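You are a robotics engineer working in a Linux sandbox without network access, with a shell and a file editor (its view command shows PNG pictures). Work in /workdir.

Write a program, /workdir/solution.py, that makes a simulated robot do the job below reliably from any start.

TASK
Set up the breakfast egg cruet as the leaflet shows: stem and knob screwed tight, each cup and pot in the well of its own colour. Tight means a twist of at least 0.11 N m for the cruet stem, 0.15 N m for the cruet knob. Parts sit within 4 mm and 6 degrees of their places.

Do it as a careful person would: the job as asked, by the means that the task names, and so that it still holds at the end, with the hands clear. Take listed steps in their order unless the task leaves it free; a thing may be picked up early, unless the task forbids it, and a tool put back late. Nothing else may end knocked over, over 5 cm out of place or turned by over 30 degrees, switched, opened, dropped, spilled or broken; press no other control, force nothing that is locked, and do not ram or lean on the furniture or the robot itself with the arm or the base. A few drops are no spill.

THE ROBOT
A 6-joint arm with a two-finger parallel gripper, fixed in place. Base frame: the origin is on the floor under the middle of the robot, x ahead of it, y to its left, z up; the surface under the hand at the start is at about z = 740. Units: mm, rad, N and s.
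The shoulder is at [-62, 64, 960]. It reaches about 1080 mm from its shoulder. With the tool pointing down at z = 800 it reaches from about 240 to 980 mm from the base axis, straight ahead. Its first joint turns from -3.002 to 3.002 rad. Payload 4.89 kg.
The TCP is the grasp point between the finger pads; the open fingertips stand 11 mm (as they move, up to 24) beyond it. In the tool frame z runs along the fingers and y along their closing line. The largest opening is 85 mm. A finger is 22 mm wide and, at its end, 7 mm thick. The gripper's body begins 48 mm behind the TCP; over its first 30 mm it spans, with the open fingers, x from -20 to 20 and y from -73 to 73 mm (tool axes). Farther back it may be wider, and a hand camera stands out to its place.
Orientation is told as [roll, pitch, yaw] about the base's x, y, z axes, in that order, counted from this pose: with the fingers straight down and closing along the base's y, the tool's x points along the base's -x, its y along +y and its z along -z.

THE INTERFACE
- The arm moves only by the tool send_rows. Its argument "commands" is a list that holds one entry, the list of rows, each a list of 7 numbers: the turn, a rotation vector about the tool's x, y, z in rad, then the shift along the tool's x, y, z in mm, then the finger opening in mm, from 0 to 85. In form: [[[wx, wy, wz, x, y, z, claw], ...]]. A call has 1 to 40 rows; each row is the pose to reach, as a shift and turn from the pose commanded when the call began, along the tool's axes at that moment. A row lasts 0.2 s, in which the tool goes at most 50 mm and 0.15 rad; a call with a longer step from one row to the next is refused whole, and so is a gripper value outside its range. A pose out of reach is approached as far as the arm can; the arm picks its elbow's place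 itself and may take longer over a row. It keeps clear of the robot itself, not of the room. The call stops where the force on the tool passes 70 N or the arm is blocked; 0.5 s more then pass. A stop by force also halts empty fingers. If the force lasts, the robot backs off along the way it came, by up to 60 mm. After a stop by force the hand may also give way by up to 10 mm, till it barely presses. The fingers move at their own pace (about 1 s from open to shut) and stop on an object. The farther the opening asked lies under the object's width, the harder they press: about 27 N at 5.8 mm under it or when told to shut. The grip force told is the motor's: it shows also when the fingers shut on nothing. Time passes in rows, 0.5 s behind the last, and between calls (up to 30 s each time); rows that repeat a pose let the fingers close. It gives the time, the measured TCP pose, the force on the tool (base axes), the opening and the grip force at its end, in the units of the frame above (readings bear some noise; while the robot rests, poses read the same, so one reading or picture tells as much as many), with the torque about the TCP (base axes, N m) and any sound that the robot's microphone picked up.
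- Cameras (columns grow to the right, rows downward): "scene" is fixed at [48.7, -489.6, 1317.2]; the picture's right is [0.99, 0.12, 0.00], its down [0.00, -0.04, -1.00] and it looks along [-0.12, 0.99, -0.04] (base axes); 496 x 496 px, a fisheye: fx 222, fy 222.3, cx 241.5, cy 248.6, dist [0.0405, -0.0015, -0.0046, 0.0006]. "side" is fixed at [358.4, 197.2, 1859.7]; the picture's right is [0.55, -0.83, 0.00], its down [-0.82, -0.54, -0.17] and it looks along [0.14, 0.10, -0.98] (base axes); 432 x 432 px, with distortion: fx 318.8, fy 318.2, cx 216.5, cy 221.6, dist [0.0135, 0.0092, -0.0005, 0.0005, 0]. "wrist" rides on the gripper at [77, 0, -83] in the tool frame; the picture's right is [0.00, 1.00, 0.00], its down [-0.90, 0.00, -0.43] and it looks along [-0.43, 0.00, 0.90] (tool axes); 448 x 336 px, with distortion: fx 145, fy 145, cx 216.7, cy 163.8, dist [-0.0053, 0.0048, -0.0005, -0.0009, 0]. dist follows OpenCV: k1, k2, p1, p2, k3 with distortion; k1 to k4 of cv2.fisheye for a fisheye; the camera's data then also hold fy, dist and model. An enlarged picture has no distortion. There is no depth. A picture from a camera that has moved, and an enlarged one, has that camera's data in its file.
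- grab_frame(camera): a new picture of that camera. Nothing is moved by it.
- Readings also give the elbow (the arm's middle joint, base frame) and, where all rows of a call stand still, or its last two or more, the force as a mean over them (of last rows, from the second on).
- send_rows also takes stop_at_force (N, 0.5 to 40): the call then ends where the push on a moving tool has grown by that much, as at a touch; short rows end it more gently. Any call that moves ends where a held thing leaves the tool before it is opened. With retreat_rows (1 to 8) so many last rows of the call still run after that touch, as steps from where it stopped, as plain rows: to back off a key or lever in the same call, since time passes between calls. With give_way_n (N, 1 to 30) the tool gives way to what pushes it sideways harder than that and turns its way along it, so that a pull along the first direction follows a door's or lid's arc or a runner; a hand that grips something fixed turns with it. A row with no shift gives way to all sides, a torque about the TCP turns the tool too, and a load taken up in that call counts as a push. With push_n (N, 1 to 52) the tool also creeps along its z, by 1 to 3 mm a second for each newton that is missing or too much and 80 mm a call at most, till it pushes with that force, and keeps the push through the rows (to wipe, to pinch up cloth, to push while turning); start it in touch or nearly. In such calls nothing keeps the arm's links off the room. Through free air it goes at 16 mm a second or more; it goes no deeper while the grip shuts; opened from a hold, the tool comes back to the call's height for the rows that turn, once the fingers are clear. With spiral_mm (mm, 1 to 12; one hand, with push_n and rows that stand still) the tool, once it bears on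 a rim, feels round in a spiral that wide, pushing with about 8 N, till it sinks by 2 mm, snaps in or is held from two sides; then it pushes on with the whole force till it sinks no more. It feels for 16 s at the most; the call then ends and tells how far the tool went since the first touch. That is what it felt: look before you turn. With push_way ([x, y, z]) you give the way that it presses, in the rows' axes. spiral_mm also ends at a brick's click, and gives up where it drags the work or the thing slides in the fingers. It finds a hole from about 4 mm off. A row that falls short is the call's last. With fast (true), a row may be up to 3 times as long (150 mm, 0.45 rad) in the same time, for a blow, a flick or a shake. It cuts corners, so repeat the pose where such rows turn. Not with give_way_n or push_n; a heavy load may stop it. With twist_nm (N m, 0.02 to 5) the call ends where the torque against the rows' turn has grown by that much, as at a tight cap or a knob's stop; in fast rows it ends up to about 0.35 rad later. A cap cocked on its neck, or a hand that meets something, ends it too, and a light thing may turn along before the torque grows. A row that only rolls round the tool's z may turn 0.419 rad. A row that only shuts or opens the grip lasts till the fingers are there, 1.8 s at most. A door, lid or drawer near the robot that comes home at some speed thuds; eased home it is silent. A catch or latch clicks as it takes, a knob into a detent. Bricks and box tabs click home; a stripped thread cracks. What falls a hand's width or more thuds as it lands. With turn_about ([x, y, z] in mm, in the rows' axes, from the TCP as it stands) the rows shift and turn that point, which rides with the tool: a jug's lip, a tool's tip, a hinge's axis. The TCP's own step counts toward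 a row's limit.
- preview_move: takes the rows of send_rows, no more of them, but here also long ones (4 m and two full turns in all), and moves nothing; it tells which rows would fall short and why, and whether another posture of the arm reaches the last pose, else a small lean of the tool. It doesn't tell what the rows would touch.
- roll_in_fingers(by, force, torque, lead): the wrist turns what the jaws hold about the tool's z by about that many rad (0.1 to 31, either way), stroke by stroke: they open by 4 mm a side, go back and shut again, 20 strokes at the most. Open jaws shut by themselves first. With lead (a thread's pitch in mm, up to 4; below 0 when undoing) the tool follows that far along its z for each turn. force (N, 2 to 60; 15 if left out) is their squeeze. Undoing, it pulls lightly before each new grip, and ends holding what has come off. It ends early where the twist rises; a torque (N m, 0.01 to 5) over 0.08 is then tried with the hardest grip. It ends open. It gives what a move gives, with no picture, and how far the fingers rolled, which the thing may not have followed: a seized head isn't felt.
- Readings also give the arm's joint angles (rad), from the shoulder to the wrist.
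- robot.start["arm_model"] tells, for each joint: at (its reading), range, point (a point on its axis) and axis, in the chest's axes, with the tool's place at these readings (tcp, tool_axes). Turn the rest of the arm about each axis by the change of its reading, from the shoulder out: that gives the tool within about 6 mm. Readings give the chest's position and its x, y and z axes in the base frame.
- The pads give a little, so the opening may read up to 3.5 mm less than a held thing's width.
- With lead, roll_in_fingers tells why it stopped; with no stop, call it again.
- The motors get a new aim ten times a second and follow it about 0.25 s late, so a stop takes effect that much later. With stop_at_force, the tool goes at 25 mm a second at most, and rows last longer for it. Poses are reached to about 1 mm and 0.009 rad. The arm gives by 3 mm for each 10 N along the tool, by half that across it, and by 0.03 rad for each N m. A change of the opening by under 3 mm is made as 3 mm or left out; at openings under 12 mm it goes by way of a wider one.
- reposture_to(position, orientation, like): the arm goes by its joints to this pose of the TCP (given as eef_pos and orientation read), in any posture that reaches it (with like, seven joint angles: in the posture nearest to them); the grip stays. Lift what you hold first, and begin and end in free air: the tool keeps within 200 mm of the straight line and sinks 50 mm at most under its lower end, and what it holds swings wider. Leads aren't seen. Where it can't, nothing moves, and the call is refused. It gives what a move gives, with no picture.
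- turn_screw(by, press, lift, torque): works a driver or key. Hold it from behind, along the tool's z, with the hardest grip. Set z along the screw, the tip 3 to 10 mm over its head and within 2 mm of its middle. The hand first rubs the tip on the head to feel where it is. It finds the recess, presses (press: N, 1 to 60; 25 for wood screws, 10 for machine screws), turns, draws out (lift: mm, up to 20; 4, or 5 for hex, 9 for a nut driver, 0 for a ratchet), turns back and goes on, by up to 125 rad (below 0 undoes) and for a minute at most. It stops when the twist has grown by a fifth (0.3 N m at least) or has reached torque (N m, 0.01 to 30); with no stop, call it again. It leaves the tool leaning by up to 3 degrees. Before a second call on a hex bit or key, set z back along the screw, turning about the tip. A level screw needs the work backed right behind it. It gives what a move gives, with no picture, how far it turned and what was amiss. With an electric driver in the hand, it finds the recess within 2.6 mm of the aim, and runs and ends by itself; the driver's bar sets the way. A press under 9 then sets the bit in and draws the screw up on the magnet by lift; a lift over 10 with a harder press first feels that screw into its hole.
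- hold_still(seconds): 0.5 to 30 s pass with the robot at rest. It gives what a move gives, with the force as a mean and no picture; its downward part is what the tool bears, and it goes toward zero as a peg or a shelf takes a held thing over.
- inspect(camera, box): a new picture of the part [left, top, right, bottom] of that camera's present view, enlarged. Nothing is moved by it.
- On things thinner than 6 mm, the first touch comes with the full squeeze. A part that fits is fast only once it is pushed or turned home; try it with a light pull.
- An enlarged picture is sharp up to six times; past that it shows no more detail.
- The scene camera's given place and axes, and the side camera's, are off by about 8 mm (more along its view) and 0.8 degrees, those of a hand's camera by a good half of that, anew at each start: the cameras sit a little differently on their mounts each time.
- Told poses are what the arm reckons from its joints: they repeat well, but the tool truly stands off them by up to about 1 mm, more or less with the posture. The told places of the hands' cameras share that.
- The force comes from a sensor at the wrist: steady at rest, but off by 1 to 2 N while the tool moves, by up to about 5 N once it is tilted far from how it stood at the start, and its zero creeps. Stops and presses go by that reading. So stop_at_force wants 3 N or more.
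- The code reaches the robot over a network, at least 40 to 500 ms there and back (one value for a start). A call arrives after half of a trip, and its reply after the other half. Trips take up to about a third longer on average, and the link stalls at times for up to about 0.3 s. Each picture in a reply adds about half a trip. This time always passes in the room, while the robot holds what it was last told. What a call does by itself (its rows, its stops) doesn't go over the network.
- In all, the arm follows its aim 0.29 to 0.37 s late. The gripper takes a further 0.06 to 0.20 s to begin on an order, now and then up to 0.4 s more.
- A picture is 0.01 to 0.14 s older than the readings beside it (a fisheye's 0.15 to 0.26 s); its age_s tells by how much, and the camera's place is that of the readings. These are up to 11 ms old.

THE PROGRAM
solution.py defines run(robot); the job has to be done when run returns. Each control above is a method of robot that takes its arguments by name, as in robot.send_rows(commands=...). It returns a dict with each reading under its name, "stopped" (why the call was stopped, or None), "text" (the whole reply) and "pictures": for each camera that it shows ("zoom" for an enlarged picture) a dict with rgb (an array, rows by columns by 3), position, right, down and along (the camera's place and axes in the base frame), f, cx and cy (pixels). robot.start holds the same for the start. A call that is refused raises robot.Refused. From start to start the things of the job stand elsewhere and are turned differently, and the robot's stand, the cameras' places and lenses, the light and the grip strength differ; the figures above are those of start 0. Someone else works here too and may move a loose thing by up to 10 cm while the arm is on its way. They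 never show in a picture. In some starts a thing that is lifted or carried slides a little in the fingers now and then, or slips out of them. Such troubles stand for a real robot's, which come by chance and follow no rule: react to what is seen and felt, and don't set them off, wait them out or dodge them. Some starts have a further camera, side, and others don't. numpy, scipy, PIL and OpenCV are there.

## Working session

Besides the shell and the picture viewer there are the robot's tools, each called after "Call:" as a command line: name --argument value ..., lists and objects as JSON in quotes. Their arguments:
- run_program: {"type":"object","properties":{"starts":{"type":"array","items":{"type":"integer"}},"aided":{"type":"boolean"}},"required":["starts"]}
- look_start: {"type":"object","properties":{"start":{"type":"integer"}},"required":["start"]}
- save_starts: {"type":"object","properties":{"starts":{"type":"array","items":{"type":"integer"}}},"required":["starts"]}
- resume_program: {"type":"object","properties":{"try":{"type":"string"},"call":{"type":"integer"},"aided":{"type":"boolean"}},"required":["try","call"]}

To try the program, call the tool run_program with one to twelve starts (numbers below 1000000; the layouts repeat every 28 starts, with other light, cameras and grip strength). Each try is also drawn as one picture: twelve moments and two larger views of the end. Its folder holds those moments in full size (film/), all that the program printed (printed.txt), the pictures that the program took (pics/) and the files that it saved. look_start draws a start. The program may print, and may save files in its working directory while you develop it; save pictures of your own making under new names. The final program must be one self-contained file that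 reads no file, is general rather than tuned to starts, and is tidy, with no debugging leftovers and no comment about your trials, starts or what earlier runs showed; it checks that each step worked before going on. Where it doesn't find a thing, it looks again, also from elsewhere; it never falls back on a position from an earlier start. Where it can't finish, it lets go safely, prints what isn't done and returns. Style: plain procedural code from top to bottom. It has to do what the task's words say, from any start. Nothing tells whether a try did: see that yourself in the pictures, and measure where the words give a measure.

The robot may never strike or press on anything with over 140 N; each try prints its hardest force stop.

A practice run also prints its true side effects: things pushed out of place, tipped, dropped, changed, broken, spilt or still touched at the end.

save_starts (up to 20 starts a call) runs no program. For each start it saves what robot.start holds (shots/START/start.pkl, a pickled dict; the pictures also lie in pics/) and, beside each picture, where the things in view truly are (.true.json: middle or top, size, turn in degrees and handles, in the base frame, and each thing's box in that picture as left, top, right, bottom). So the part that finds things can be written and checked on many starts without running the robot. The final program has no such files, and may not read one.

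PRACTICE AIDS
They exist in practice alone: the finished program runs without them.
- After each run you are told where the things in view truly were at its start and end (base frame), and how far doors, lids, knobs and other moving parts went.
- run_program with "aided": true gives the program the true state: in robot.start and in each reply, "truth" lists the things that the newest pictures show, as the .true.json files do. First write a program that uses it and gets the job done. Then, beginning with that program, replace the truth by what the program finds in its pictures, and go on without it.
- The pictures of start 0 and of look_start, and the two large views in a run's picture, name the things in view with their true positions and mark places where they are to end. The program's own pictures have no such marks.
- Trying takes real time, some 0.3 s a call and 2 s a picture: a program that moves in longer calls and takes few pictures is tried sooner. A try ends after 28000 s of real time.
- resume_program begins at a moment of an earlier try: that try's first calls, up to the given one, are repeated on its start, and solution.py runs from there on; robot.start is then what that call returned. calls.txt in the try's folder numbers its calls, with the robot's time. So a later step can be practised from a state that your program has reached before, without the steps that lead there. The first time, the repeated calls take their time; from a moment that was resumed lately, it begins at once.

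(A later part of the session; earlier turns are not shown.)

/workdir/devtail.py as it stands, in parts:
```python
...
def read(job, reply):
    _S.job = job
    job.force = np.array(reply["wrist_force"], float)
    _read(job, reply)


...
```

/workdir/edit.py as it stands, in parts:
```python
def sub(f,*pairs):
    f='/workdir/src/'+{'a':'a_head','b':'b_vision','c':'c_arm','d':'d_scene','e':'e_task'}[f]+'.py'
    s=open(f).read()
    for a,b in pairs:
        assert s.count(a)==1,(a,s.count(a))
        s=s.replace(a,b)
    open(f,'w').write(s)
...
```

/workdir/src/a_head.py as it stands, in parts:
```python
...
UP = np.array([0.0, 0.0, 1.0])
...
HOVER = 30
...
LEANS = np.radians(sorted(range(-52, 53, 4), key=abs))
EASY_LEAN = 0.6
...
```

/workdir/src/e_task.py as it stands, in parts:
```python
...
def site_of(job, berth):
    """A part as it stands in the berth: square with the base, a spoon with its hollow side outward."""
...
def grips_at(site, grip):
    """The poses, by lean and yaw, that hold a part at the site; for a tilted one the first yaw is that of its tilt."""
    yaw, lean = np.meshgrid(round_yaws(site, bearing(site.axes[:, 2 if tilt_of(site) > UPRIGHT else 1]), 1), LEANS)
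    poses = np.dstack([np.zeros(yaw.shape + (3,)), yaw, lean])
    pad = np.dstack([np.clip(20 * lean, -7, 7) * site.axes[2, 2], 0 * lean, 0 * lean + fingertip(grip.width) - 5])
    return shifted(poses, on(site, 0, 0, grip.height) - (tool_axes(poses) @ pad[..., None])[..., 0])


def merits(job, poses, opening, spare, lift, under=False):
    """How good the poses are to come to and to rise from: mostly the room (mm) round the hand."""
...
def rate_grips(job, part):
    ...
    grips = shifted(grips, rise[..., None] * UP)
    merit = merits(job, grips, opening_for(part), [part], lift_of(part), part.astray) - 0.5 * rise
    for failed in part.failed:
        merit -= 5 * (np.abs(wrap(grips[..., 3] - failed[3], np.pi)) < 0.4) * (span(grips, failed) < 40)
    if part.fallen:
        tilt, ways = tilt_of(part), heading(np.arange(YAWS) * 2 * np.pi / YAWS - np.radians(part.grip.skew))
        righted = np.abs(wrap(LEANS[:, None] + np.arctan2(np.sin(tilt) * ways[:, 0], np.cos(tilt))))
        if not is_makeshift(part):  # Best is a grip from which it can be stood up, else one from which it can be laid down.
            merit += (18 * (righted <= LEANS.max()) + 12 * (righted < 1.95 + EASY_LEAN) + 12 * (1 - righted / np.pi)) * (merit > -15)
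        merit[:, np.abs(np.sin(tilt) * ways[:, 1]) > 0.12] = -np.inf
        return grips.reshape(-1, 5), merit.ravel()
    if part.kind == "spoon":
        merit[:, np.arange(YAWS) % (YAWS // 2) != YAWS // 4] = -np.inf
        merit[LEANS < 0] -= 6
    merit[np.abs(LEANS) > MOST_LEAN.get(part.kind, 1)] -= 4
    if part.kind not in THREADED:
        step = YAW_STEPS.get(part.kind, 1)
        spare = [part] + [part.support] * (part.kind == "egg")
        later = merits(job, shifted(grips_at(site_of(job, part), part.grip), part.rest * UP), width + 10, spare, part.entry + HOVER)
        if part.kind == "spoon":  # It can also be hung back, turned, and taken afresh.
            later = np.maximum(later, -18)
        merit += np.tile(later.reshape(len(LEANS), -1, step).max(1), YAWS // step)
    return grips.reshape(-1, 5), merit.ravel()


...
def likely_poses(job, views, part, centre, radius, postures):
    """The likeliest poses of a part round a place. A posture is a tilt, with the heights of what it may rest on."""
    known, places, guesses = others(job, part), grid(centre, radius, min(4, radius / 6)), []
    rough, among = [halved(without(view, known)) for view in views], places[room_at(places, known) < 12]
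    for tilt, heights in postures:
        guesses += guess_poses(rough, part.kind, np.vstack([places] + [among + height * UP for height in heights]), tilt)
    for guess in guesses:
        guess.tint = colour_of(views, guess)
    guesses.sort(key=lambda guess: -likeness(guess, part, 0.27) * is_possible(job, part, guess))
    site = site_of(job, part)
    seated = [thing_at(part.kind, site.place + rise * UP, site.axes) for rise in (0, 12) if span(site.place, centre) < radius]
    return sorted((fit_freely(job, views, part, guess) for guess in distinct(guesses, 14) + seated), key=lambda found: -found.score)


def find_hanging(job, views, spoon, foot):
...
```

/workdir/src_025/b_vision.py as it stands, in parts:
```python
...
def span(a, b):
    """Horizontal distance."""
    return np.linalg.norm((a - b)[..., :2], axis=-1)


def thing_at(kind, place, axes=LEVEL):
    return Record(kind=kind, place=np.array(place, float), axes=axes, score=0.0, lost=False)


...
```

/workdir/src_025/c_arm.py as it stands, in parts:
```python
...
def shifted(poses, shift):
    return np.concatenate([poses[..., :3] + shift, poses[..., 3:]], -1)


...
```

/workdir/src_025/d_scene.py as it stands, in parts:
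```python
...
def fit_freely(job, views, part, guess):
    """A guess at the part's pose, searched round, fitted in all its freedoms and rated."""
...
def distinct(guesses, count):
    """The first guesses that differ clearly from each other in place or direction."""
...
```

```bash
cd /workdir; sed -n 400,771p src/e_task.py
```

```text
        feet = on(job.rack, *part.home), site_of(job, part).place
        found += [find_hanging(job, views, part, foot) for foot in feet if span(foot, spot) < 60]
    return max(found, key=lambda fit: fit.score)


def spot_of(part):
    return np.r_[middle_of(part)[:2], TABLE]


def haunts(job, part):
    """Spots where a lost part may be: where it was last, then whatever looks like it, ever farther from there."""
    tried = [spot_of(part)]
    yield tried[0]
    postures = [(0, [DECK]), (FALLEN[part.kind], [DECK, 2 * DECK])] + [(np.pi, [DECK])] * (part.kind in ("knob", "cup", "pot"))
    tiles = table_places(job.base.place, 640, 280)
    for centre in [tried[0], *sorted(tiles[room_at(tiles, [job.leaflet]) > 0], key=lambda tile: span(tile, tried[0]))]:
        views = [close_up(job, [centre], 200) for _ in stations(job, centre, -30, 1010)]
        offers = likely_poses(job, views, part, centre, 200, postures)
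        note("wide", title(part), centre, *[(round(float(f.score), 2), middle_of(f).round()) for f in offers[:3]], view=views[1], thing=offers[0])
        for found in offers[:4]:
            if found.score > 0.3 and span(np.array(tried), middle_of(found)).min() > 30:
                tried.append(spot_of(found))
                yield tried[-1]


def relocate(job, part):
    """Finds a lost part and takes over its pose; it may turn out to be in its seat."""
    best, part.stand = thing_at(part.kind, part.place), None
    may_stay = part.kind not in THREADED and not (part.kind == "spoon" and part.astray)
    for count, spot in enumerate(haunts(job, part)):
        for _ in range(2):
            views = [close_up(job, [spot, spot + 130 * UP], 80) for _ in stations(job, spot, 50, 915)]
            if may_stay and span(spot, site_of(job, part).place) < 50 and shows_seated(job, part, views):
                count_seated(job, part)
                return
            found = look_closely(job, part, spot, views)
            note("close", title(part), found, np.degrees(tilt_of(found)), view=views[0], thing=found)
            note("close2", title(part), view=views[1], thing=found)
            note("close3", title(part), view=views[2], thing=found)
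            if found.score < 0.4 or found.score > 0.75 or span(spot_of(found), spot) < 40:
                break
            spot = spot_of(found)
        best = max(best, found, key=lambda fit: fit.score)
        if best.score > FOUND + max(0.0, 0.12 - 0.04 * count) or job.time > PATIENCE:
            break
    if best.score < FOUND:
        part.tries += 5
        raise Stuck("it was not found")
    if in_seat(job, part, best) and part.kind in ("cup", "pot", "egg", "spoon"):
        count_seated(job, part)
        return
    part.place, part.axes, part.lost, part.astray = best.place, best.axes, False, True
    part.fallen = tilt_of(best) > (0.4 if part.kind == "spoon" else UPRIGHT)
    if not part.fallen:
        height = GRIPS[part.kind][0].height
        part.place, part.axes = on(best, 0, 0, height) - height * UP, upright(best.axes)
        for level in TABLE + np.array([0, WELL_FLOOR, DECK]) if part.kind != "spoon" else []:
            if abs(part.place[2] - level) < 3.5:
                part.place[2] = level
        for stand, seat in ((job.rack, part.home), (part.support, part.seat)) if part.kind == "spoon" else []:
            if span(part.place, on(stand, *seat)) < 5:
                part.stand = stand


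# ---------------------------------------------------------------- picking and placing

def near(job, pose, shift, angle):
    return np.linalg.norm(job.pose[:3] - pose[:3]) < shift and np.abs(job.pose[3:] - pose[3:]).max() < angle


def withdraw(job):
    follow(job, [*line(job.pose, backed(job.pose, 75)), backed(job.pose, 75), backed(job.pose, 75)])


def let_go(job, part):
    """Opens the fingers and draws back; a spoon turns as it slides down, so it is squared once more by its bowl."""
    again, job.held = job.held and part.grip is BOWL, None
    opening = min(85, max(job.gap, part.grip.width) + 10)
    for step in [opening, 0, opening] if again else [opening]:
        set_opening(job, step)
    withdraw(job)


def approach(job, part):
    """Brings the open hand over the part and finds it there; returns the pose to take it in, or None."""
    grip = best_pose(job, *choose_grip(job, part), False)
    for _ in range(4):
        job.opening = opening_for(part)
        travel(job, backed(grip, 75))
        if not confirm(job, part):
            break
        grip = best_pose(job, *choose_grip(job, part), True)
        if near(job, backed(grip, 75), 15, 0.2):
            job.opening = opening_for(part)
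            return grip
    return None


def close_on(job, part, grip):
    """Feels its way to the pose and shuts the fingers there; True if they then hold something as wide as the part."""
    follow(job, [*line(job.pose, backed(grip, 45)), backed(grip, 45)])
    settle(job, backed(grip, 45))
    touched = feel(job, grip, 5.0)
    if touched and not near(job, grip, 3, 0.1):
        note("touched on the way", title(part), job.pose - grip, job.stopped)
        return False
    settle(job, shifted(job.pose, UP) if touched else grip)
    set_opening(job, part.grip.width - EGG_SQUEEZE if part.kind == "egg" else 0)
    note("closed", title(part), part.grip, job.gap, job.pose - grip, job.force, touched)
    narrowest = job.opening + 1.5 if is_makeshift(part) else part.grip.width - 3
    return narrowest < job.gap < part.grip.width + 3


def draw_out(job):
    """Takes the held part out from under the ring or the rack, where a fallen one may have come to lie."""
    steps = grid(np.zeros(3), 90, 10)
    ends = shifted(np.tile(job.pose, (len(steps), 1)), steps)
    room = np.minimum(clearance(job, ends, job.opening, loaded=True),
                      clearance(job, shifted(ends, -steps / 2), job.opening, loaded=True, under=True))
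    end = ends[np.argmax(np.minimum(room, 3) - 0.02 * span(ends, job.pose))]
    note("draw out", end - job.pose, room.max())
    if span(end, job.pose) > 1:
        feel(job, end, 3.0, 6.0)


def pick(job, part):
    """Takes the part and lifts it clear; False if it has to be tried again."""
    grip = approach(job, part)
    if grip is None:
        return False
    job.handled, part.done = True, False
    if close_on(job, part, grip):
        off_centre = job.axes[:, 1] * ((on(part, 0, 0, part.grip.height) - job.pose[:3]) @ job.axes[:, 1])
        take_hold(job, part, thing_at(part.kind, part.place - off_centre, part.axes))
        if part.kind != "spoon" and not part.fallen:
            view = portrait(job, part, 10)
            found = refine([view], part, [1.5, 0.2, 0, 0, 0, 0], frame=hand_frame(job), reach=3.5)
            note("taken", title(part), found, (found.place - part.place) @ hand_frame(job), view=view, thing=found)
            take_hold(job, part, found)
        grip = job.pose
        if not feel(job, shifted(grip, lift_of(part) * UP), 5.0, 12.0) or "force" not in str(job.stopped):
            draw_out(job)
            part.astray = False
            return True
        settle(job, grip)
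    note("BAD GRIP", title(part), job.gap, job.stopped)
    part.lost, part.failed = True, part.failed + [grip]
    if job.opening < part.grip.width:
        let_go(job, part)
    else:
        withdraw(job)
    return False


def lower(job, pose, berth):
    """Lowers the held part until it touches or is down; returns how high over the pose it then is."""
    hangs = berth.kind == "spoon" and not berth.tilt
    axis, entry, rest = job.held.axes[:, 2] if hangs else UP, berth.entry, berth.rest
    if not feel(job, shifted(pose, (entry + 7) * UP), 4.0):
        settle(job, shifted(pose, (entry + 7) * UP))
        marks = [(entry - 3, 1.3), (rest + 3, 4.0)] * (entry > rest + 10) + [(rest if hangs else rest - 10, 1.3)]
        for height, step in marks:
            if feel(job, shifted(pose, entry * UP + (height - entry) * axis), step):
                break
    return job.pose[2] - pose[2]


def bring(job, berth):
    """Carries the held part into a berth; True once it rests there."""
    pose, misses = plan_seating(job, berth, False), 0
    for _ in range(12):
        travel(job, shifted(pose, (berth.entry + HOVER) * UP))
        check_hold(job)
        check_berth(job, berth)
        pose = plan_seating(job, berth, True)
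        if not near(job, shifted(pose, (job.pose[2] - pose[2]) * UP), 6, 0.06):
            continue
        if misses > 1:
            pose = shifted(pose, 0.9 * np.sqrt(misses) * heading(2.4 * misses))
        height = lower(job, pose, berth)
        note("lowered", title(job.held), height, job.pose - pose, job.force, job.gap)
        halfway = (berth.entry + berth.rest) / 2
        if berth is job.held and berth.kind in THREADED and height < berth.entry + 8:
            for feeling in ({}, {"spiral_mm": 3}):
                if job.pose[2] - pose[2] > halfway:
                    read(job, job.robot.send_rows(commands=[[[0.0] * 7] * 8], push_n=PUSH, **feeling))
                    note("spiral", feeling, job.pose - pose, job.force, job.stopped)
            return True
        down = max(min(berth.rest + 4, halfway), berth.entry - (18 if berth.kind == "ring" else 25))
        if height < down or berth.support.kind == "table":
            if berth.support.kind == "cup":
                follow(job, [shifted(job.pose, 2.5 * UP)] * 2)  # Else the fingers drag the cup's rim as they open.
            return True
        misses += 1
        follow(job, line(job.pose, shifted(job.pose, (pose[2] + berth.entry + HOVER - job.pose[2]) * UP), 10.0))
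    return False


def let_down(job, part):
    """Lowers the held part till it touches something and lets go; it then has to be found again."""
    feel(job, np.r_[job.pose[:2], TABLE + 27, job.pose[3:]], 3.0)
    part.lost = True
    let_go(job, part)


def put_down(job, part):
    """Sets the held part aside: into a spare berth or, if it is not held squarely, on an empty spot as it hangs."""
    if job.hold.loose:
        spot = empty_spot(job, part) + (70 + job.pose[2] - part.place[2]) * UP
        travel(job, within_reach(np.r_[spot, bearing(spot - SHOULDER), job.pose[4]]))
        let_down(job, part)
    elif bring(job, berth := spare_berth(job)):
        let_go(job, part)
        part.lost = part.fallen or part.kind == "spoon"
        if not part.lost:
            part.place, part.axes = berth.support.place, upright(part.axes)


def attempt(job, step, *parts):
    """Does a step; False if it met with trouble."""
    try:
        step(job, *parts)
    except (Stuck, job.robot.Refused) as trouble:
        print(f"Trouble with the {title(parts[0]) if parts else 'cruet'}: {trouble}.")
        note("STUCK", step.__name__, *map(title, parts), trouble)
        return False
    return True


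def free_hand(job):
    """Puts down what the hand holds: aside if that can be done, else where it is."""
    for step in (put_down, put_down, let_down, let_down):
        if job.held:
            attempt(job, step, job.held)


# ---------------------------------------------------------------- screwing

def load_on(job):
    """The downward force on the hand at rest."""
    reply = job.robot.hold_still(seconds=0.5)
    read(job, reply)
    return -reply["wrist_force"][2]


def start_thread(job):
    """Gives the held part most of a turn under a light push; True if its thread then holds against a light pull."""
    angles = np.linspace(0, (2.9 - posture(job.pose).wound) / 2, 21)[1:]
    for _ in range(2):
        follow(job, carrying_poses(job, job.held.place, job.pose[3] - angles, job.pose[4]), push_n=PUSH)
        note("turned", job.force, job.pose, job.stopped)
    start, pushed = job.pose, max(0.0, -load_on(job))
    caught = feel(job, shifted(start, 7 * UP), 0.8, pushed + 3.0) or load_on(job) > BASE_WEIGHT / 2
    note("pulled", caught, pushed, job.force, job.pose - start, job.stopped)
    if caught:
        follow(job, [start] * 5, push_n=PUSH / 2)
        note("back", job.force, job.pose - start)
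    else:
        settle(job, shifted(start, 20 * UP))
    return caught


def tighten(job, part):
    """Turns the part with the full grip until it resists with its twist; False if it did not within a stroke."""
    if posture(job.pose).wound > 1.2:
        follow(job, line(job.pose, job.pose + [0, 0, 0, 2, 0]))
    set_opening(job, 0)
    rows = [[0.0, 0.0, 0.03 * k, 0.0, 0.0, 0.0, 0.0] for k in range(1, 41)]
    read(job, job.robot.send_rows(commands=[rows], twist_nm=TWIST))
    note("tighten", title(part), job.force, job.gap, job.stopped)
    tight = "torque" in str(job.stopped) and abs(job.gap - part.grip.width) < 4
    set_opening(job, part.grip.width + 10)
    return tight


def screw(job, part):
    """Screws the held part, which rests on its stud, home and tight; False if its thread does not catch."""
    if not start_thread(job):
        return False
    job.held, part.slack, part.fixed, part.support.fixed = None, True, True, True
    slid = job.pose[2] - grips_at(site_of(job, part), part.grip)[0, 0, 2] - 4
    if slid > 3:
        set_opening(job, part.grip.width + 10)
        settle(job, shifted(job.pose, -slid * UP))
    for _ in range(4):
        read(job, job.robot.roll_in_fingers(by=31, force=15, torque=0.06, lead=1.0))
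        note("rolled", title(part), job.pose, job.force, job.stopped)
        if job.stopped:
            break
    job.opening, firm = part.grip.width + 10.0, 0
    for _ in range(10):
        firm = firm + 1 if tighten(job, part) else 0
        if firm == 2:
            part.slack = False
            break
    withdraw(job)
    return True


# ---------------------------------------------------------------- the job

def is_supported(job, part):
    return part.support is job.base or part.support.done or part.support.fixed


def install(job, part):
    """Makes one attempt to put a part into its seat, from wherever it is."""
    if part.seat is None:
        assign_holes(job)
    if part.lost:
        relocate(job, part)
    if part.done:
        return
    if neighbour := in_the_way(job, part):
        note("making room", title(neighbour))
        pick(job, neighbour)
        return
    if not pick(job, part):
        return
    fit_to_seat = is_supported(job, part) and not part.fallen and abs(upright_lean(job)) <= MOST_LEAN.get(part.kind, 1)
    if not fit_to_seat or not bring(job, part) or part.kind in THREADED and not screw(job, part):
        return
    if job.held:
        let_go(job, part)
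    if part.fixed or shows_seated(job, part, [portrait(job, site_of(job, part), 12)]):
        count_seated(job, part)
    else:
        part.lost = True


def next_part(job):
    """A part that has gone astray, else the first in the leaflet's order that is to do and has something to rest on."""
    for part in sorted(job.parts, key=lambda part: not part.astray):
        if (part.astray or is_supported(job, part)) and not part.done and not part.fixed and part.tries < TRIES:
            return part
    return None


def assemble(job):
    """Installs part after part; the cruet is looked over after any trouble and at the end."""
    while job.time < PATIENCE and (part := next_part(job)):
        smooth = attempt(job, install, part)
        part.tries += 1 if smooth else 2
        free_hand(job)
        if job.handled and not (smooth and next_part(job)):
            attempt(job, review)


def new_job(robot):
    job = Record(robot=robot, parts=[], things=[], wells={}, held=None, handled=False, opening=85.0,
                 aim=thing_at("aim", SHOULDER), correction=np.zeros(6))
    for kind, colour in PARTS:
        job.parts.append(Record(kind=kind, colour=colour, grip=GRIPS[kind][0], place=SHOULDER, axes=LEVEL, score=0.0, stand=None,
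                                lost=True, astray=False, fallen=False, done=False, fixed=False, slack=False, tries=0, failed=[]))
    read(job, robot.start)
    job.lens = lens_of(job, robot.start["pictures"]["wrist"])
    return job


def run(robot):
    job = new_job(robot)
    try:
        survey(job)
        note("things", *job.things)
        assign_seats(job)
        assemble(job)
        travel(job, within_reach(np.r_[job.pose[:2], 1100, job.pose[3], 0], 150))
    except (Stuck, robot.Refused) as trouble:
        print(f"Stopped: {trouble}.")
        note("STOPPED", trouble)
    missing = [title(part) + " not tight" * part.slack for part in job.parts if part.slack or not part.done]
    print("Not done: " + ", ".join(missing) + "." if missing else "The cruet is set up.")
```

```bash
cd /workdir; cat build.py; cat edit.py; python3 build.py final; awk 'length > 125 {print FILENAME": "FNR": "length}' solution.py; cp solution.py /tmp/cand.py; cp final_025.py solution.py; cat lg.sh; cat devtail.py | head -80
```

```text
import glob,sys,re
src=''.join(open(f).read() for f in sorted(glob.glob('/workdir/src/*.py')))
if sys.argv[1:2]==['final']:
    src=''.join(l for l in src.splitlines(True) if not l.lstrip().startswith('note('))
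else:
    src+=open('/workdir/devtail.py').read()
    for f in sys.argv[1:]: src+=open(f).read()
compile(src,'solution.py','exec')
open('/workdir/solution.py','w').write(src)
print(len(src.splitlines()),'lines')
def sub(f,*pairs):
    f='/workdir/src/'+{'a':'a_head','b':'b_vision','c':'c_arm','d':'d_scene','e':'e_task'}[f]+'.py'
    s=open(f).read()
    for a,b in pairs:
        assert s.count(a)==1,(a,s.count(a))
        s=s.replace(a,b)
    open(f,'w').write(s)
def redo(f,name,text):
    """replaces a whole function"""
    import re
    f='/workdir/src/'+{'a':'a_head','b':'b_vision','c':'c_arm','d':'d_scene','e':'e_task'}[f]+'.py'
    s=open(f).read()
    m=re.search(r'^def '+name+r'\(.*?(?=^\S|\Z)',s,re.S|re.M); assert m,name
    tail=m.group(0)[len(m.group(0).rstrip('\n')):]
    s=s[:m.start()]+(text.strip('\n')+tail if text else '')+s[m.end():]
    open(f,'w').write(s)
1746 lines
solution.py: 490: 127
solution.py: 631: 128
solution.py: 704: 130
solution.py: 705: 128
solution.py: 760: 130
solution.py: 937: 126
solution.py: 1095: 130
solution.py: 1130: 133
solution.py: 1140: 132
solution.py: 1162: 127
solution.py: 1204: 126
solution.py: 1375: 126
solution.py: 1376: 132
solution.py: 1408: 127
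solution.py: 1729: 129
solution.py: 1730: 129
#!/bin/bash
# lg.sh run [from-call to-call]
grep -v " best \| things \|as was asked" runs/$1/log.txt | awk -v a=${2:-0} -v b=${3:-9999} '{c=substr($1,2)+0; if (c>=a && c<=b || $1!~/^c[0-9]/) print}' | sed 's/  */ /g; s/\[ /[/g; s/ \]/]/g; s/; the commanded pose.*//; s/| true-seen/|/; s/\.\]/]/g; s/\. / /g; s/-0\b\([] ]\)/0\1/g' | cut -c1-230


# ================================================================ development wrapper
import pickle as _pickle, time as _time, traceback as _tb, os as _os
np.set_printoptions(suppress=True, linewidth=250, precision=2)
_S = Record(calls=0, t=0.0, truth={}, log=None, k=0, job=None, t0=_time.time())


def _fmt(a):
    if isinstance(a, Record) and hasattr(a, "kind"):
        return "<%s %s yaw %.1f s %.2f>" % (a.kind, np.round(a.place, 1), np.degrees(bearing(a.axes[:, 0])), a.score)
    if isinstance(a, (float, np.floating)):
        return "%.2f" % a
    return str(a)[:160]


def _true_near(thing):
    word = {"holes": "ring"}.get(thing.kind, thing.kind)
    T = [t for t in _S.now if t["name"].endswith(word)]
    if not T or word not in PROFILES and word != "base":
        return ""
    half = {"base": 15, "spoon": 58, "cup": 23, "ring": 10, "egg": 27.7}.get(word) or max(h for r, h in PROFILES[word]) / 2
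    mid = on(thing, 0, 0, half)
    t = min(T, key=lambda t: np.linalg.norm(mid - t["centre"]))
    return "| true-seen %s tilt %s yaw %s" % (np.round(t["centre"] - mid, 1), t.get("tilt"), t.get("yaw"))


def note(*args, **kw):
    try:
        _note(*args, **kw)
    except Exception:
        print("NOTE FAILED", _tb.format_exc()[-300:], file=_S.log, flush=True)


def _note(*args, view=None, thing=None):
    extra = ""
    if view is not None:
        _S.k += 1
        v = dict(vars(view)); v["rgb"] = cv2.imencode(".png", view.rgb)[1]; v["free"] = cv2.imencode(".png", view.free)[1]
        job = _S.job
        _pickle.dump((_S.k, [_fmt(a) for a in args[:2]], v, {k: getattr(thing, k) for k in ("kind", "place", "axes", "score")},
                      [{k: getattr(t, k) for k in ("kind", "place", "axes", "lost")} for t in others(job)], job.pose, job.gap, _S.now), _S.views)
        _S.views.flush()
        extra = "#%d %s" % (_S.k, _true_near(thing))
    print("c%d t%.0f" % (_S.calls, _S.t), *map(_fmt, args), extra, file=_S.log, flush=True)


class _Proxy:
    def __init__(self, robot):
        self._robot, self.start, self.Refused = robot, robot.start, robot.Refused

    def __getattr__(self, name):
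        def call(**kw):
            reply = getattr(self._robot, name)(**kw)
            _S.calls += 1
            _S.t = reply.get("time_s", _S.t)
            _S.now = reply.get("truth") or []
            if isinstance(_S.now, dict):
                _S.now = _S.now.get("things", [])
            text = reply.get("text", "")
            odd = [l for l in text.split("\n") if any(w in l for w in ("sound", "heard", "out of reach", "slip", "thud", "crack", "blocked")) or "stopped" in l and not any(w in l for w in ("torque", "as was asked"))]
            if odd:
                note("!!", name, *odd)
            print(_S.calls, name, {k: (v if k != "commands" else (len(v[0]), np.round(v[0][-1], 2).tolist())) for k, v in kw.items()},
                  "->", text.replace("\n", " | ")[:900], file=_S.full, flush=True)
            if _S.now:
                print(_S.calls, [(t["name"], t["centre"], t.get("tilt"), t.get("yaw")) for t in _S.now], file=_S.truths, flush=True)
            return reply
        return call


_run, _read = run, read


def read(job, reply):
    _S.job = job
    job.force = np.array(reply["wrist_force"], float)
    _read(job, reply)
```

```bash
cd /workdir; cat src/d_scene.py
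```

```text
# ---------------------------------------------------------------- finding things

def rate(views, kind, places, turns, blur, best_of, offset=np.zeros(3)):
    """For each turn and place: the mean match of the thing's outline in the views that show it best.

    The offset leads from a place to the thing's origin, in the thing's own frame.
    """
    best = np.zeros((best_of + 1, len(turns), len(places)), np.float32)
    for view in views:
        edges = edge_map(view, blur)
        for k, axes in enumerate(turns):
            scores, shares = match(view, edges, kind, places + axes @ offset, axes)
            best[0, k] = scores * np.minimum(1, shares / 0.7)
        best.sort(axis=0)
    return best[1:].mean(0)


def busy(views, places, within):
    """The places that have a clear edge nearby in most of the views that show them."""
    votes, count = np.zeros(len(places)), np.zeros(len(places))
    for view in views:
        edges = edge_map(view, 1.0)
        gaps = cv2.distanceTransform((np.hypot(edges[..., 0], edges[..., 1]) < 0.8).astype(np.uint8), cv2.DIST_L2, 3)
        shown = shows(view, places)
        count += shown
        votes += shown & (sample(gaps, project(view, places)) * ((places - view.eye) @ view.axes[:, 2]) < within * view.f)
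    return places[votes > 0.7 * count] if (votes > 0.7 * count).any() else places


def yaws(start, stop, step):
    return [turn(angle * UP) for angle in np.arange(start, stop, step)]


def search(views, kind, places, turns, blur=1.0, best_of=1, offset=np.zeros(3)):
    """The thing at the best of these places and turns."""
    scores = rate(views, kind, places, turns, blur, best_of, offset)
    k, i = np.unravel_index(scores.argmax(), scores.shape)
    thing = thing_at(kind, places[i] + turns[k] @ offset, turns[k])
    thing.score = scores[k, i]
    return thing


def halved(view):
    return Record(**{**vars(view), "rgb": cv2.pyrDown(view.rgb), "free": cv2.pyrDown(view.free),
                     "f": view.f / 2, "centre": view.centre / 2})


def find_board(views, kind, places, turns, best_of):
    """A large thing that stands on the table: searched roughly, then finely, then fitted."""
    thing = search([halved(view) for view in views], kind, busy(views, places, 40 if kind != "rack" else 20), turns, 1.3, best_of)
    yaw = bearing(thing.axes[:, 0])
    thing = search(views, kind, grid(thing.place, 16, 2), yaws(yaw - 0.08, yaw + 0.09, 0.016), 1.2, best_of)
    return refine(views, thing, [4, 4, 0, 0, 0, 0.03])


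def calibrate(views, base):
    """The hand camera's true mounting, from the painted wells as they show in views from many poses."""
    outline = outline_of("wells", None, 4.0)
    seen = []
    for view in views:
        sight = unit(view.eye - base.place)
        places = np.vstack([grid(base.place + depth * sight, 26, 2) for depth in range(-30, 31, 5)])
        wells = search([view], "wells", places, [base.axes], 2.0)
        for spread in ([4, 4, 4, 0, 0, 0.02], [2, 2, 4, 0.02, 0.02, 0.02]):
            wells = refine([view], wells, spread)
        points = wells.place + outline[:, :3] @ wells.axes.T
        uv, normals = flatten(view, points, outline[:, 3:] @ wells.axes.T)
        offsets, weights = nearest_edges(view, uv, normals, 2.0)
        seen.append((view, uv + offsets[:, None] * normals, normals, weights * shows(view, points)))

    def misfit(x):
        points = base.place + [x[6], x[7], 0] + outline[:, :3] @ (turn(x[8] * UP) @ base.axes).T
        misses = [((project(mount(view, x[:6]), points) - edges) * normals).sum(1) * weights
                  for view, edges, normals, weights in seen]
        return np.concatenate(misses + [x[:3] / 8, x[3:6] / 0.016])

    x = np.zeros(9)
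    for width in (5.0, 0.5):
        x = least_squares(misfit, x, loss="cauchy", f_scale=width, x_scale=[1, 1, 1, .01, .01, .01, 1, 1, .01]).x
    fitted = thing_at("base", base.place + [x[6], x[7], 0], turn(x[8] * UP) @ base.axes)
    return x[:6], fitted, np.median(np.abs(misfit(x)))


def colour_at(view, points):
    """Brightness against the whole picture, then red and blue against green."""
    red, green, blue = np.log(np.median(sample(view.rgb, project(view, points)), axis=0) + 8.0)
    tint = np.array([red - green, blue - green])
    brightness = (red + green + blue) / 3 - np.log(np.median(view.rgb[::4, ::4]) + 8.0)
    return np.r_[0.4 * brightness, tint / np.hypot(0.8, np.linalg.norm(tint))]


def colour_of(views, part):
    """The part's colour in the views that show most of its side."""
    radii, heights = np.array(PROFILES[part.kind][1:-1], float).T
    low, high, share = SKINS[part.kind]
    levels = np.linspace(low, high, 6)[:, None, None]
    out = heading(np.linspace(0, 2 * np.pi, 24, endpoint=False))
    skin = (np.interp(levels, heights, radii) * share * out + levels * UP).reshape(-1, 3)
    colours = []
    for view in sorted(views, key=lambda view: abs(unit(view.eye - part.place) @ part.axes[:, 2])):
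        facing = np.cos(bearing(skin) - bearing((view.eye - part.place) @ part.axes)) > 0.5
        points = part.place + skin[facing] @ part.axes.T
        if shows(view, points).mean() > 0.6:
            colours.append(colour_at(view, points[shows(view, points)]))
    return np.median(colours[:5], axis=0) if colours else np.full(3, 9.0)


def candidates(views, kind, places, count):
    """The most likely things of a kind that stand at these places, fitted and with their colours."""
    scores, found = rate(views, kind, places, [LEVEL], 1.0, min(3, len(views)))[0], []
    while len(found) < count and len(places) and scores.max() > 0.1:
        thing = refine(views, thing_at(kind, places[scores.argmax()]), [3, 3, 0, 0, 0, 0])
        thing.score, thing.tint = (thing.score + scores.max()) / 2, colour_of(views, thing)
        found.append(thing)
        scores[span(places, places[scores.argmax()]) < 20] = -1
    return found


def likeness(candidate, part, slack=0.15):
    """A candidate's score, less what its colour differs from the part's; steel mirrors its surroundings."""
    slack = 0.4 if part.colour == "steel" else slack
    return candidate.score - 0.8 * max(0.0, np.linalg.norm(candidate.tint - COLOURS[part.colour]) - slack)


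def identify(job, views, places):
    """Finds the parts that stand at these places, the clearest first."""
    places = busy(views, places[room_at(places, others(job)) > 5], 25)
    offers = []
    for kind in sorted({part.kind for part in job.parts if part.lost}):
        wanted = [part for part in job.parts if part.kind == kind]
        offers += [(likeness(found, part), found, part)
                   for found in candidates(views, kind, places, len(wanted) + 6) for part in wanted]
    for merit, found, part in sorted(offers, key=lambda offer: -offer[0]):
        if merit > 0.35 and part.lost and room_at(found.place, others(job)) > max(PROFILES[part.kind])[0] - 4:
            part.place, part.axes, part.lost = found.place, found.axes, False


def is_possible(job, part, found):
    """Whether the part can be in this pose: not sunk into the table, the base or the leaflet, nor where another part is."""
    if room_at(middle_of(found), [job.leaflet]) < 4:
        return False
    points = (found.place + rims_of(found.kind) @ found.axes.T - job.base.place) @ job.base.axes
    in_well = np.min([span(points, np.r_[well, 0]) for well in CUP_WELLS + POT_WELLS], axis=0) < 26
    floor = np.where(in_well, WELL_FLOOR, DECK) * (distance_beside(points, 0, 0, 0, *BLOCKS["base"][0][1:4]) < -3)
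    taken = [np.linalg.norm(middle_of(other) - middle_of(found)) < 18 for other in others(job, part) if other in job.parts]
    return (points[:, 2] > floor - 4).all() and not any(taken)


def fit_freely(job, views, part, guess):
    """A guess at the part's pose, searched round, fitted in all its freedoms and rated."""
    offset = -PROFILES[part.kind][-1][1] / 2 * UP
    nearby = np.vstack([grid(middle_of(guess) + rise * UP, 4, 2) for rise in range(-6, 7, 2)])
    tips = [guess.axes @ turn(tip / offset[2]) for tip in grid(np.zeros(3), 5, 2)]
    found = search(views, part.kind, nearby, tips, 1.3, len(views), offset)
    if part.kind == "spoon":
        along = middle_of(found) + np.arange(-44, 45, 2)[:, None] * found.axes[:, 2]
        rolls = [found.axes @ flip @ roll for flip in (LEVEL, turn([np.pi, 0, 0])) for roll in yaws(0, 2 * np.pi, np.pi / 4)]
        found = search(views, part.kind, along, rolls, 1.3, len(views), offset)
    for reach in (5.0, 3.0):
        found = refine(views, found, [3, 3, 3, 0.1, 0.1, 0.1], others(job, part), reach=reach)
    found.tint = colour_of(views, found)
    shown = np.mean([share_shown(view, found, others(job, part)) for view in views])
    found.score = likeness(found, part, 0.27) * min(1.0, shown + 0.25) * is_possible(job, part, found)
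    return found


def guess_poses(views, kind, places, tilt):
    """The likeliest poses of a part that rests with this tilt at the height of one of the places, its middle over it."""
    offset = -PROFILES[kind][-1][1] / 2 * UP
    middles = places + (foot_height(kind, tilt) - offset[2] * np.cos(tilt)) * UP
    step = 4 / max(-offset[2] * np.sin(tilt), 0.1)
    turns = [spin @ turn([0, tilt, 0]) @ turn(np.pi / 2 * UP) for spin in yaws(0, 2 * np.pi, step)]
    scores = rate(views, kind, middles, turns, 1.0, len(views), offset)
    ways, guesses = np.array(turns)[:, :, 2], []
    for _ in range(8):
        k, i = np.unravel_index(scores.argmax(), scores.shape)
        guesses.append(thing_at(kind, middles[i] + turns[k] @ offset, turns[k]))
        guesses[-1].score = scores[k, i]
        scores[np.ix_(ways @ ways[k] > 0.6, span(places, places[i]) < 10)] = -1
    return guesses


def distinct(guesses, count):
    """The first guesses that differ clearly from each other in place or direction."""
    kept = []
    for guess in guesses:
        if not any(np.linalg.norm(middle_of(guess) - middle_of(other)) < 7 and guess.axes[:, 2] @ other.axes[:, 2] > 0.9
                   for other in kept):
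            kept.append(guess)
    return kept[:count]


def without(view, things):
    """A copy of the view in which the edges of these things are masked."""
    free = view.free.copy()
    for thing in things:
        width = 1.6 * view.f / np.linalg.norm(thing.place - view.eye)
        for u, v in project(view, visible_outline(view, thing, things)[0]):
            cv2.circle(free, (round(u), round(v)), round(max(2, width)), 0, -1)
    return Record(**{**vars(view), "free": free})


def mask(views, board):
    """Takes a board, and what lies behind it, out of the views."""
    for view in views:
        rows = outline_of(board.kind, (view.eye - board.place) @ board.axes, 10.0)
        blank(view, board.place + rows[:, :3] @ board.axes.T)


def table_places(centre, radius, step):
    """Places on the table round a centre, as far as the arm can get to them."""
    places = grid(np.r_[centre[:2], TABLE], radius, step)
    return places[np.abs(span(places, SHOULDER) - 730) < 420]


def station(job, azimuth, radius, lean):
    """Two pictures of the table from high above."""
    travel(job, within_reach(np.r_[(radius * heading(azimuth))[:2], 1150, azimuth, lean]))
    return [look(job, box) for box in ((0, 0, 250, 188), (198, 0, 448, 188))]


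def overview(job, twist=0.0):
    """Pictures of the whole table; a twist takes them from other places."""
    stations = ((-0.55, 480, 0.15), (-0.55, 760, 0.2), (-0.2, 760, 0.2), (0.2, 760, 0.2), (0.55, 760, 0.2),
                (0.55, 480, 0.15), (0, 480, 0.25))
    azimuth = bearing(job.base.place) + twist
    return [view for side, radius, lean in stations for view in station(job, azimuth + side, radius - 150 * abs(twist), lean)]


def find_base(job):
    """Finds the base, calibrates the hand camera on it and reads the colours of its wells."""
    start = bearing(job.pose[:3])
    for side in (0, -0.7, 0.7, 0, -1.4, 1.4):
        wide = station(job, np.clip(start + side, -1.5, 1.5), 480, 0.25)
        places = table_places(np.zeros(3), 950, 9)
        base = find_board(wide, "base", places[np.abs(bearing(places) - job.pose[3]) < 1.1], yaws(0, np.pi, 0.08), 1)
        if base.score < 0.5:
            continue
        job.things, views = [base], []
        for twist, height, left in ((0, 1000, 0), (0, 1040, 200), (1.6, 1000, 0), (1.6, 860, 0), (0, 860, 0),
                                    (-1.6, 860, 0), (-1.6, 1000, 0), (0, 1040, -200)):
            yaw = bearing(base.place) + twist
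            travel(job, within_reach(np.r_[(base.place + turn(yaw * UP) @ [40, left, 0])[:2], height, yaw, 0]))
            views.append(look(job, (92 - 0.35 * left, 0, 342 - 0.35 * left, 188)))
        travel(job, within_reach(np.r_[job.pose[:2], 1150, job.pose[3:]]))
        correction, base, misfit = calibrate(views + [view for view in wide if shows(view, base.place)], base)
        base = refine([mount(view, correction) for view in views], base, [3, 3, 0, 0, 0, 0.03])
        note("base", base, misfit, correction)
        if misfit < 0.4 and base.score > 0.7:
            job.correction, job.base, job.things = correction, base, [base]
            mount(job.lens, correction)
            for kind, wells in (("cup", CUP_WELLS), ("pot", POT_WELLS)):
                seen = [colour_at(views[0], circle(on(base, *well, WELL_FLOOR), 8, 3)[:, :3]) for well in wells]
                orders = permutations(colour for other, colour in PARTS if other == kind)
                order = min(orders, key=lambda order: np.square(np.subtract(seen, [COLOURS[c] for c in order])).sum())
                job.wells.update(zip(order, wells))
            return
    raise Stuck("the cruet base was not found")


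def find_furniture(job, views):
    """Adds the leaflet, the spoon rack and the egg tray to the known things; False if one of them is unclear."""
    job.things, azimuth, places = [job.base], bearing(job.base.place), table_places(job.base.place, 620, 10)
    for kind, turns in (("leaflet", yaws(azimuth - 0.8, azimuth + 0.8, 0.05)), ("rack", yaws(0, np.pi, 0.1)),
                        ("tray", yaws(0, np.pi / 2, 0.13))):
        board = find_board(views, kind, places[room_at(places, job.things) > 20], turns, 3)
        note("board", board)
        if board.score < 0.4:
            return False
        job.things.append(board)
        if kind != "tray":
            mask(views, board)
    job.leaflet, job.rack = job.things[1:3]
    if job.rack.axes[:, 1] @ (job.rack.place - SHOULDER) < 0:
        job.rack.axes = turn(np.pi * UP) @ job.rack.axes
    return True


def survey(job):
    """Finds everything on the table; a part that stays unseen is looked for again when its turn comes."""
    find_base(job)
    views = []
    for twist in (0.0, 0.2, -0.2):
        views += overview(job, twist)
        if find_furniture(job, views):
            break
    else:
        raise Stuck("the leaflet, the spoon rack or the egg tray was not found")
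    job.things += job.parts
    for part in job.parts:
        part.place = job.base.place
    for spoon, hole in zip(job.parts[-4:], RACK_HOLES):
        spoon.home, spoon.stand, spoon.lost = (*hole, 14), job.rack, False
        spoon.place, spoon.axes = on(job.rack, *spoon.home), job.rack.axes
    identify(job, views, table_places(job.base.place, 750, 3))
    job.footprints = np.float32([thing.place[:2] for thing in job.things])
```

```bash
cd /workdir; sed -n '1130p;1140p;1376p' /tmp/cand.py; cat > /tmp/x.py <<'EOF'
from edit import *
sub('e',
("""            merit += (18 * (righted <= LEANS.max()) + 12 * (righted < 1.95 + EASY_LEAN) + 12 * (1 - righted / np.pi)) * (merit > -15)
""",
"""            gain = 18 * (righted <= LEANS.max()) + 12 * (righted < 1.95 + EASY_LEAN) + 12 * (1 - righted / np.pi)
            merit += gain * (merit > -15)
"""),
("""        later = merits(job, shifted(grips_at(site_of(job, part), part.grip), part.rest * UP), width + 10, spare, part.entry + HOVER)
""",
"""        seated = shifted(grips_at(site_of(job, part), part.grip), part.rest * UP)
        later = merits(job, seated, width + 10, spare, part.entry + HOVER)
"""),
("""    seated = [thing_at(part.kind, site.place + rise * UP, site.axes) for rise in (0, 12) if span(site.place, centre) < radius]
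    return sorted((fit_freely(job, views, part, guess) for guess in distinct(guesses, 14) + seated), key=lambda found: -found.score)
""",
"""    seated = [thing_at(part.kind, site.place + rise * UP, site.axes) for rise in (0, 12) if span(site.place, centre) < radius]
    fits = [fit_freely(job, views, part, guess) for guess in distinct(guesses, 14) + seated]
    return sorted(fits, key=lambda fit: -fit.score)
"""))
EOF
python3 -c "import sys; sys.path.insert(0,'/workdir'); exec(open('/tmp/x.py').read())"; sed -n 80,200p devtail.py; python3 build.py
```

```text
            merit += (18 * (righted <= LEANS.max()) + 12 * (righted < 1.95 + EASY_LEAN) + 12 * (1 - righted / np.pi)) * (merit > -15)
        later = merits(job, shifted(grips_at(site_of(job, part), part.grip), part.rest * UP), width + 10, spare, part.entry + HOVER)
    return sorted((fit_freely(job, views, part, guess) for guess in distinct(guesses, 14) + seated), key=lambda found: -found.score)

def run(robot):
    _S.log, _S.full, _S.truths, _S.views, _S.now = open("log.txt", "w"), open("full.txt", "w"), open("truths.txt", "w"), open("views.pkl", "wb"), []
    try:
        _run(_Proxy(robot))
    except Exception:
        print(_tb.format_exc(), file=_S.log, flush=True)
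        print(_tb.format_exc()[-300:])
    note("end; real seconds", _time.time() - _S.t0, "cpu", _time.process_time())
1869 lines
```

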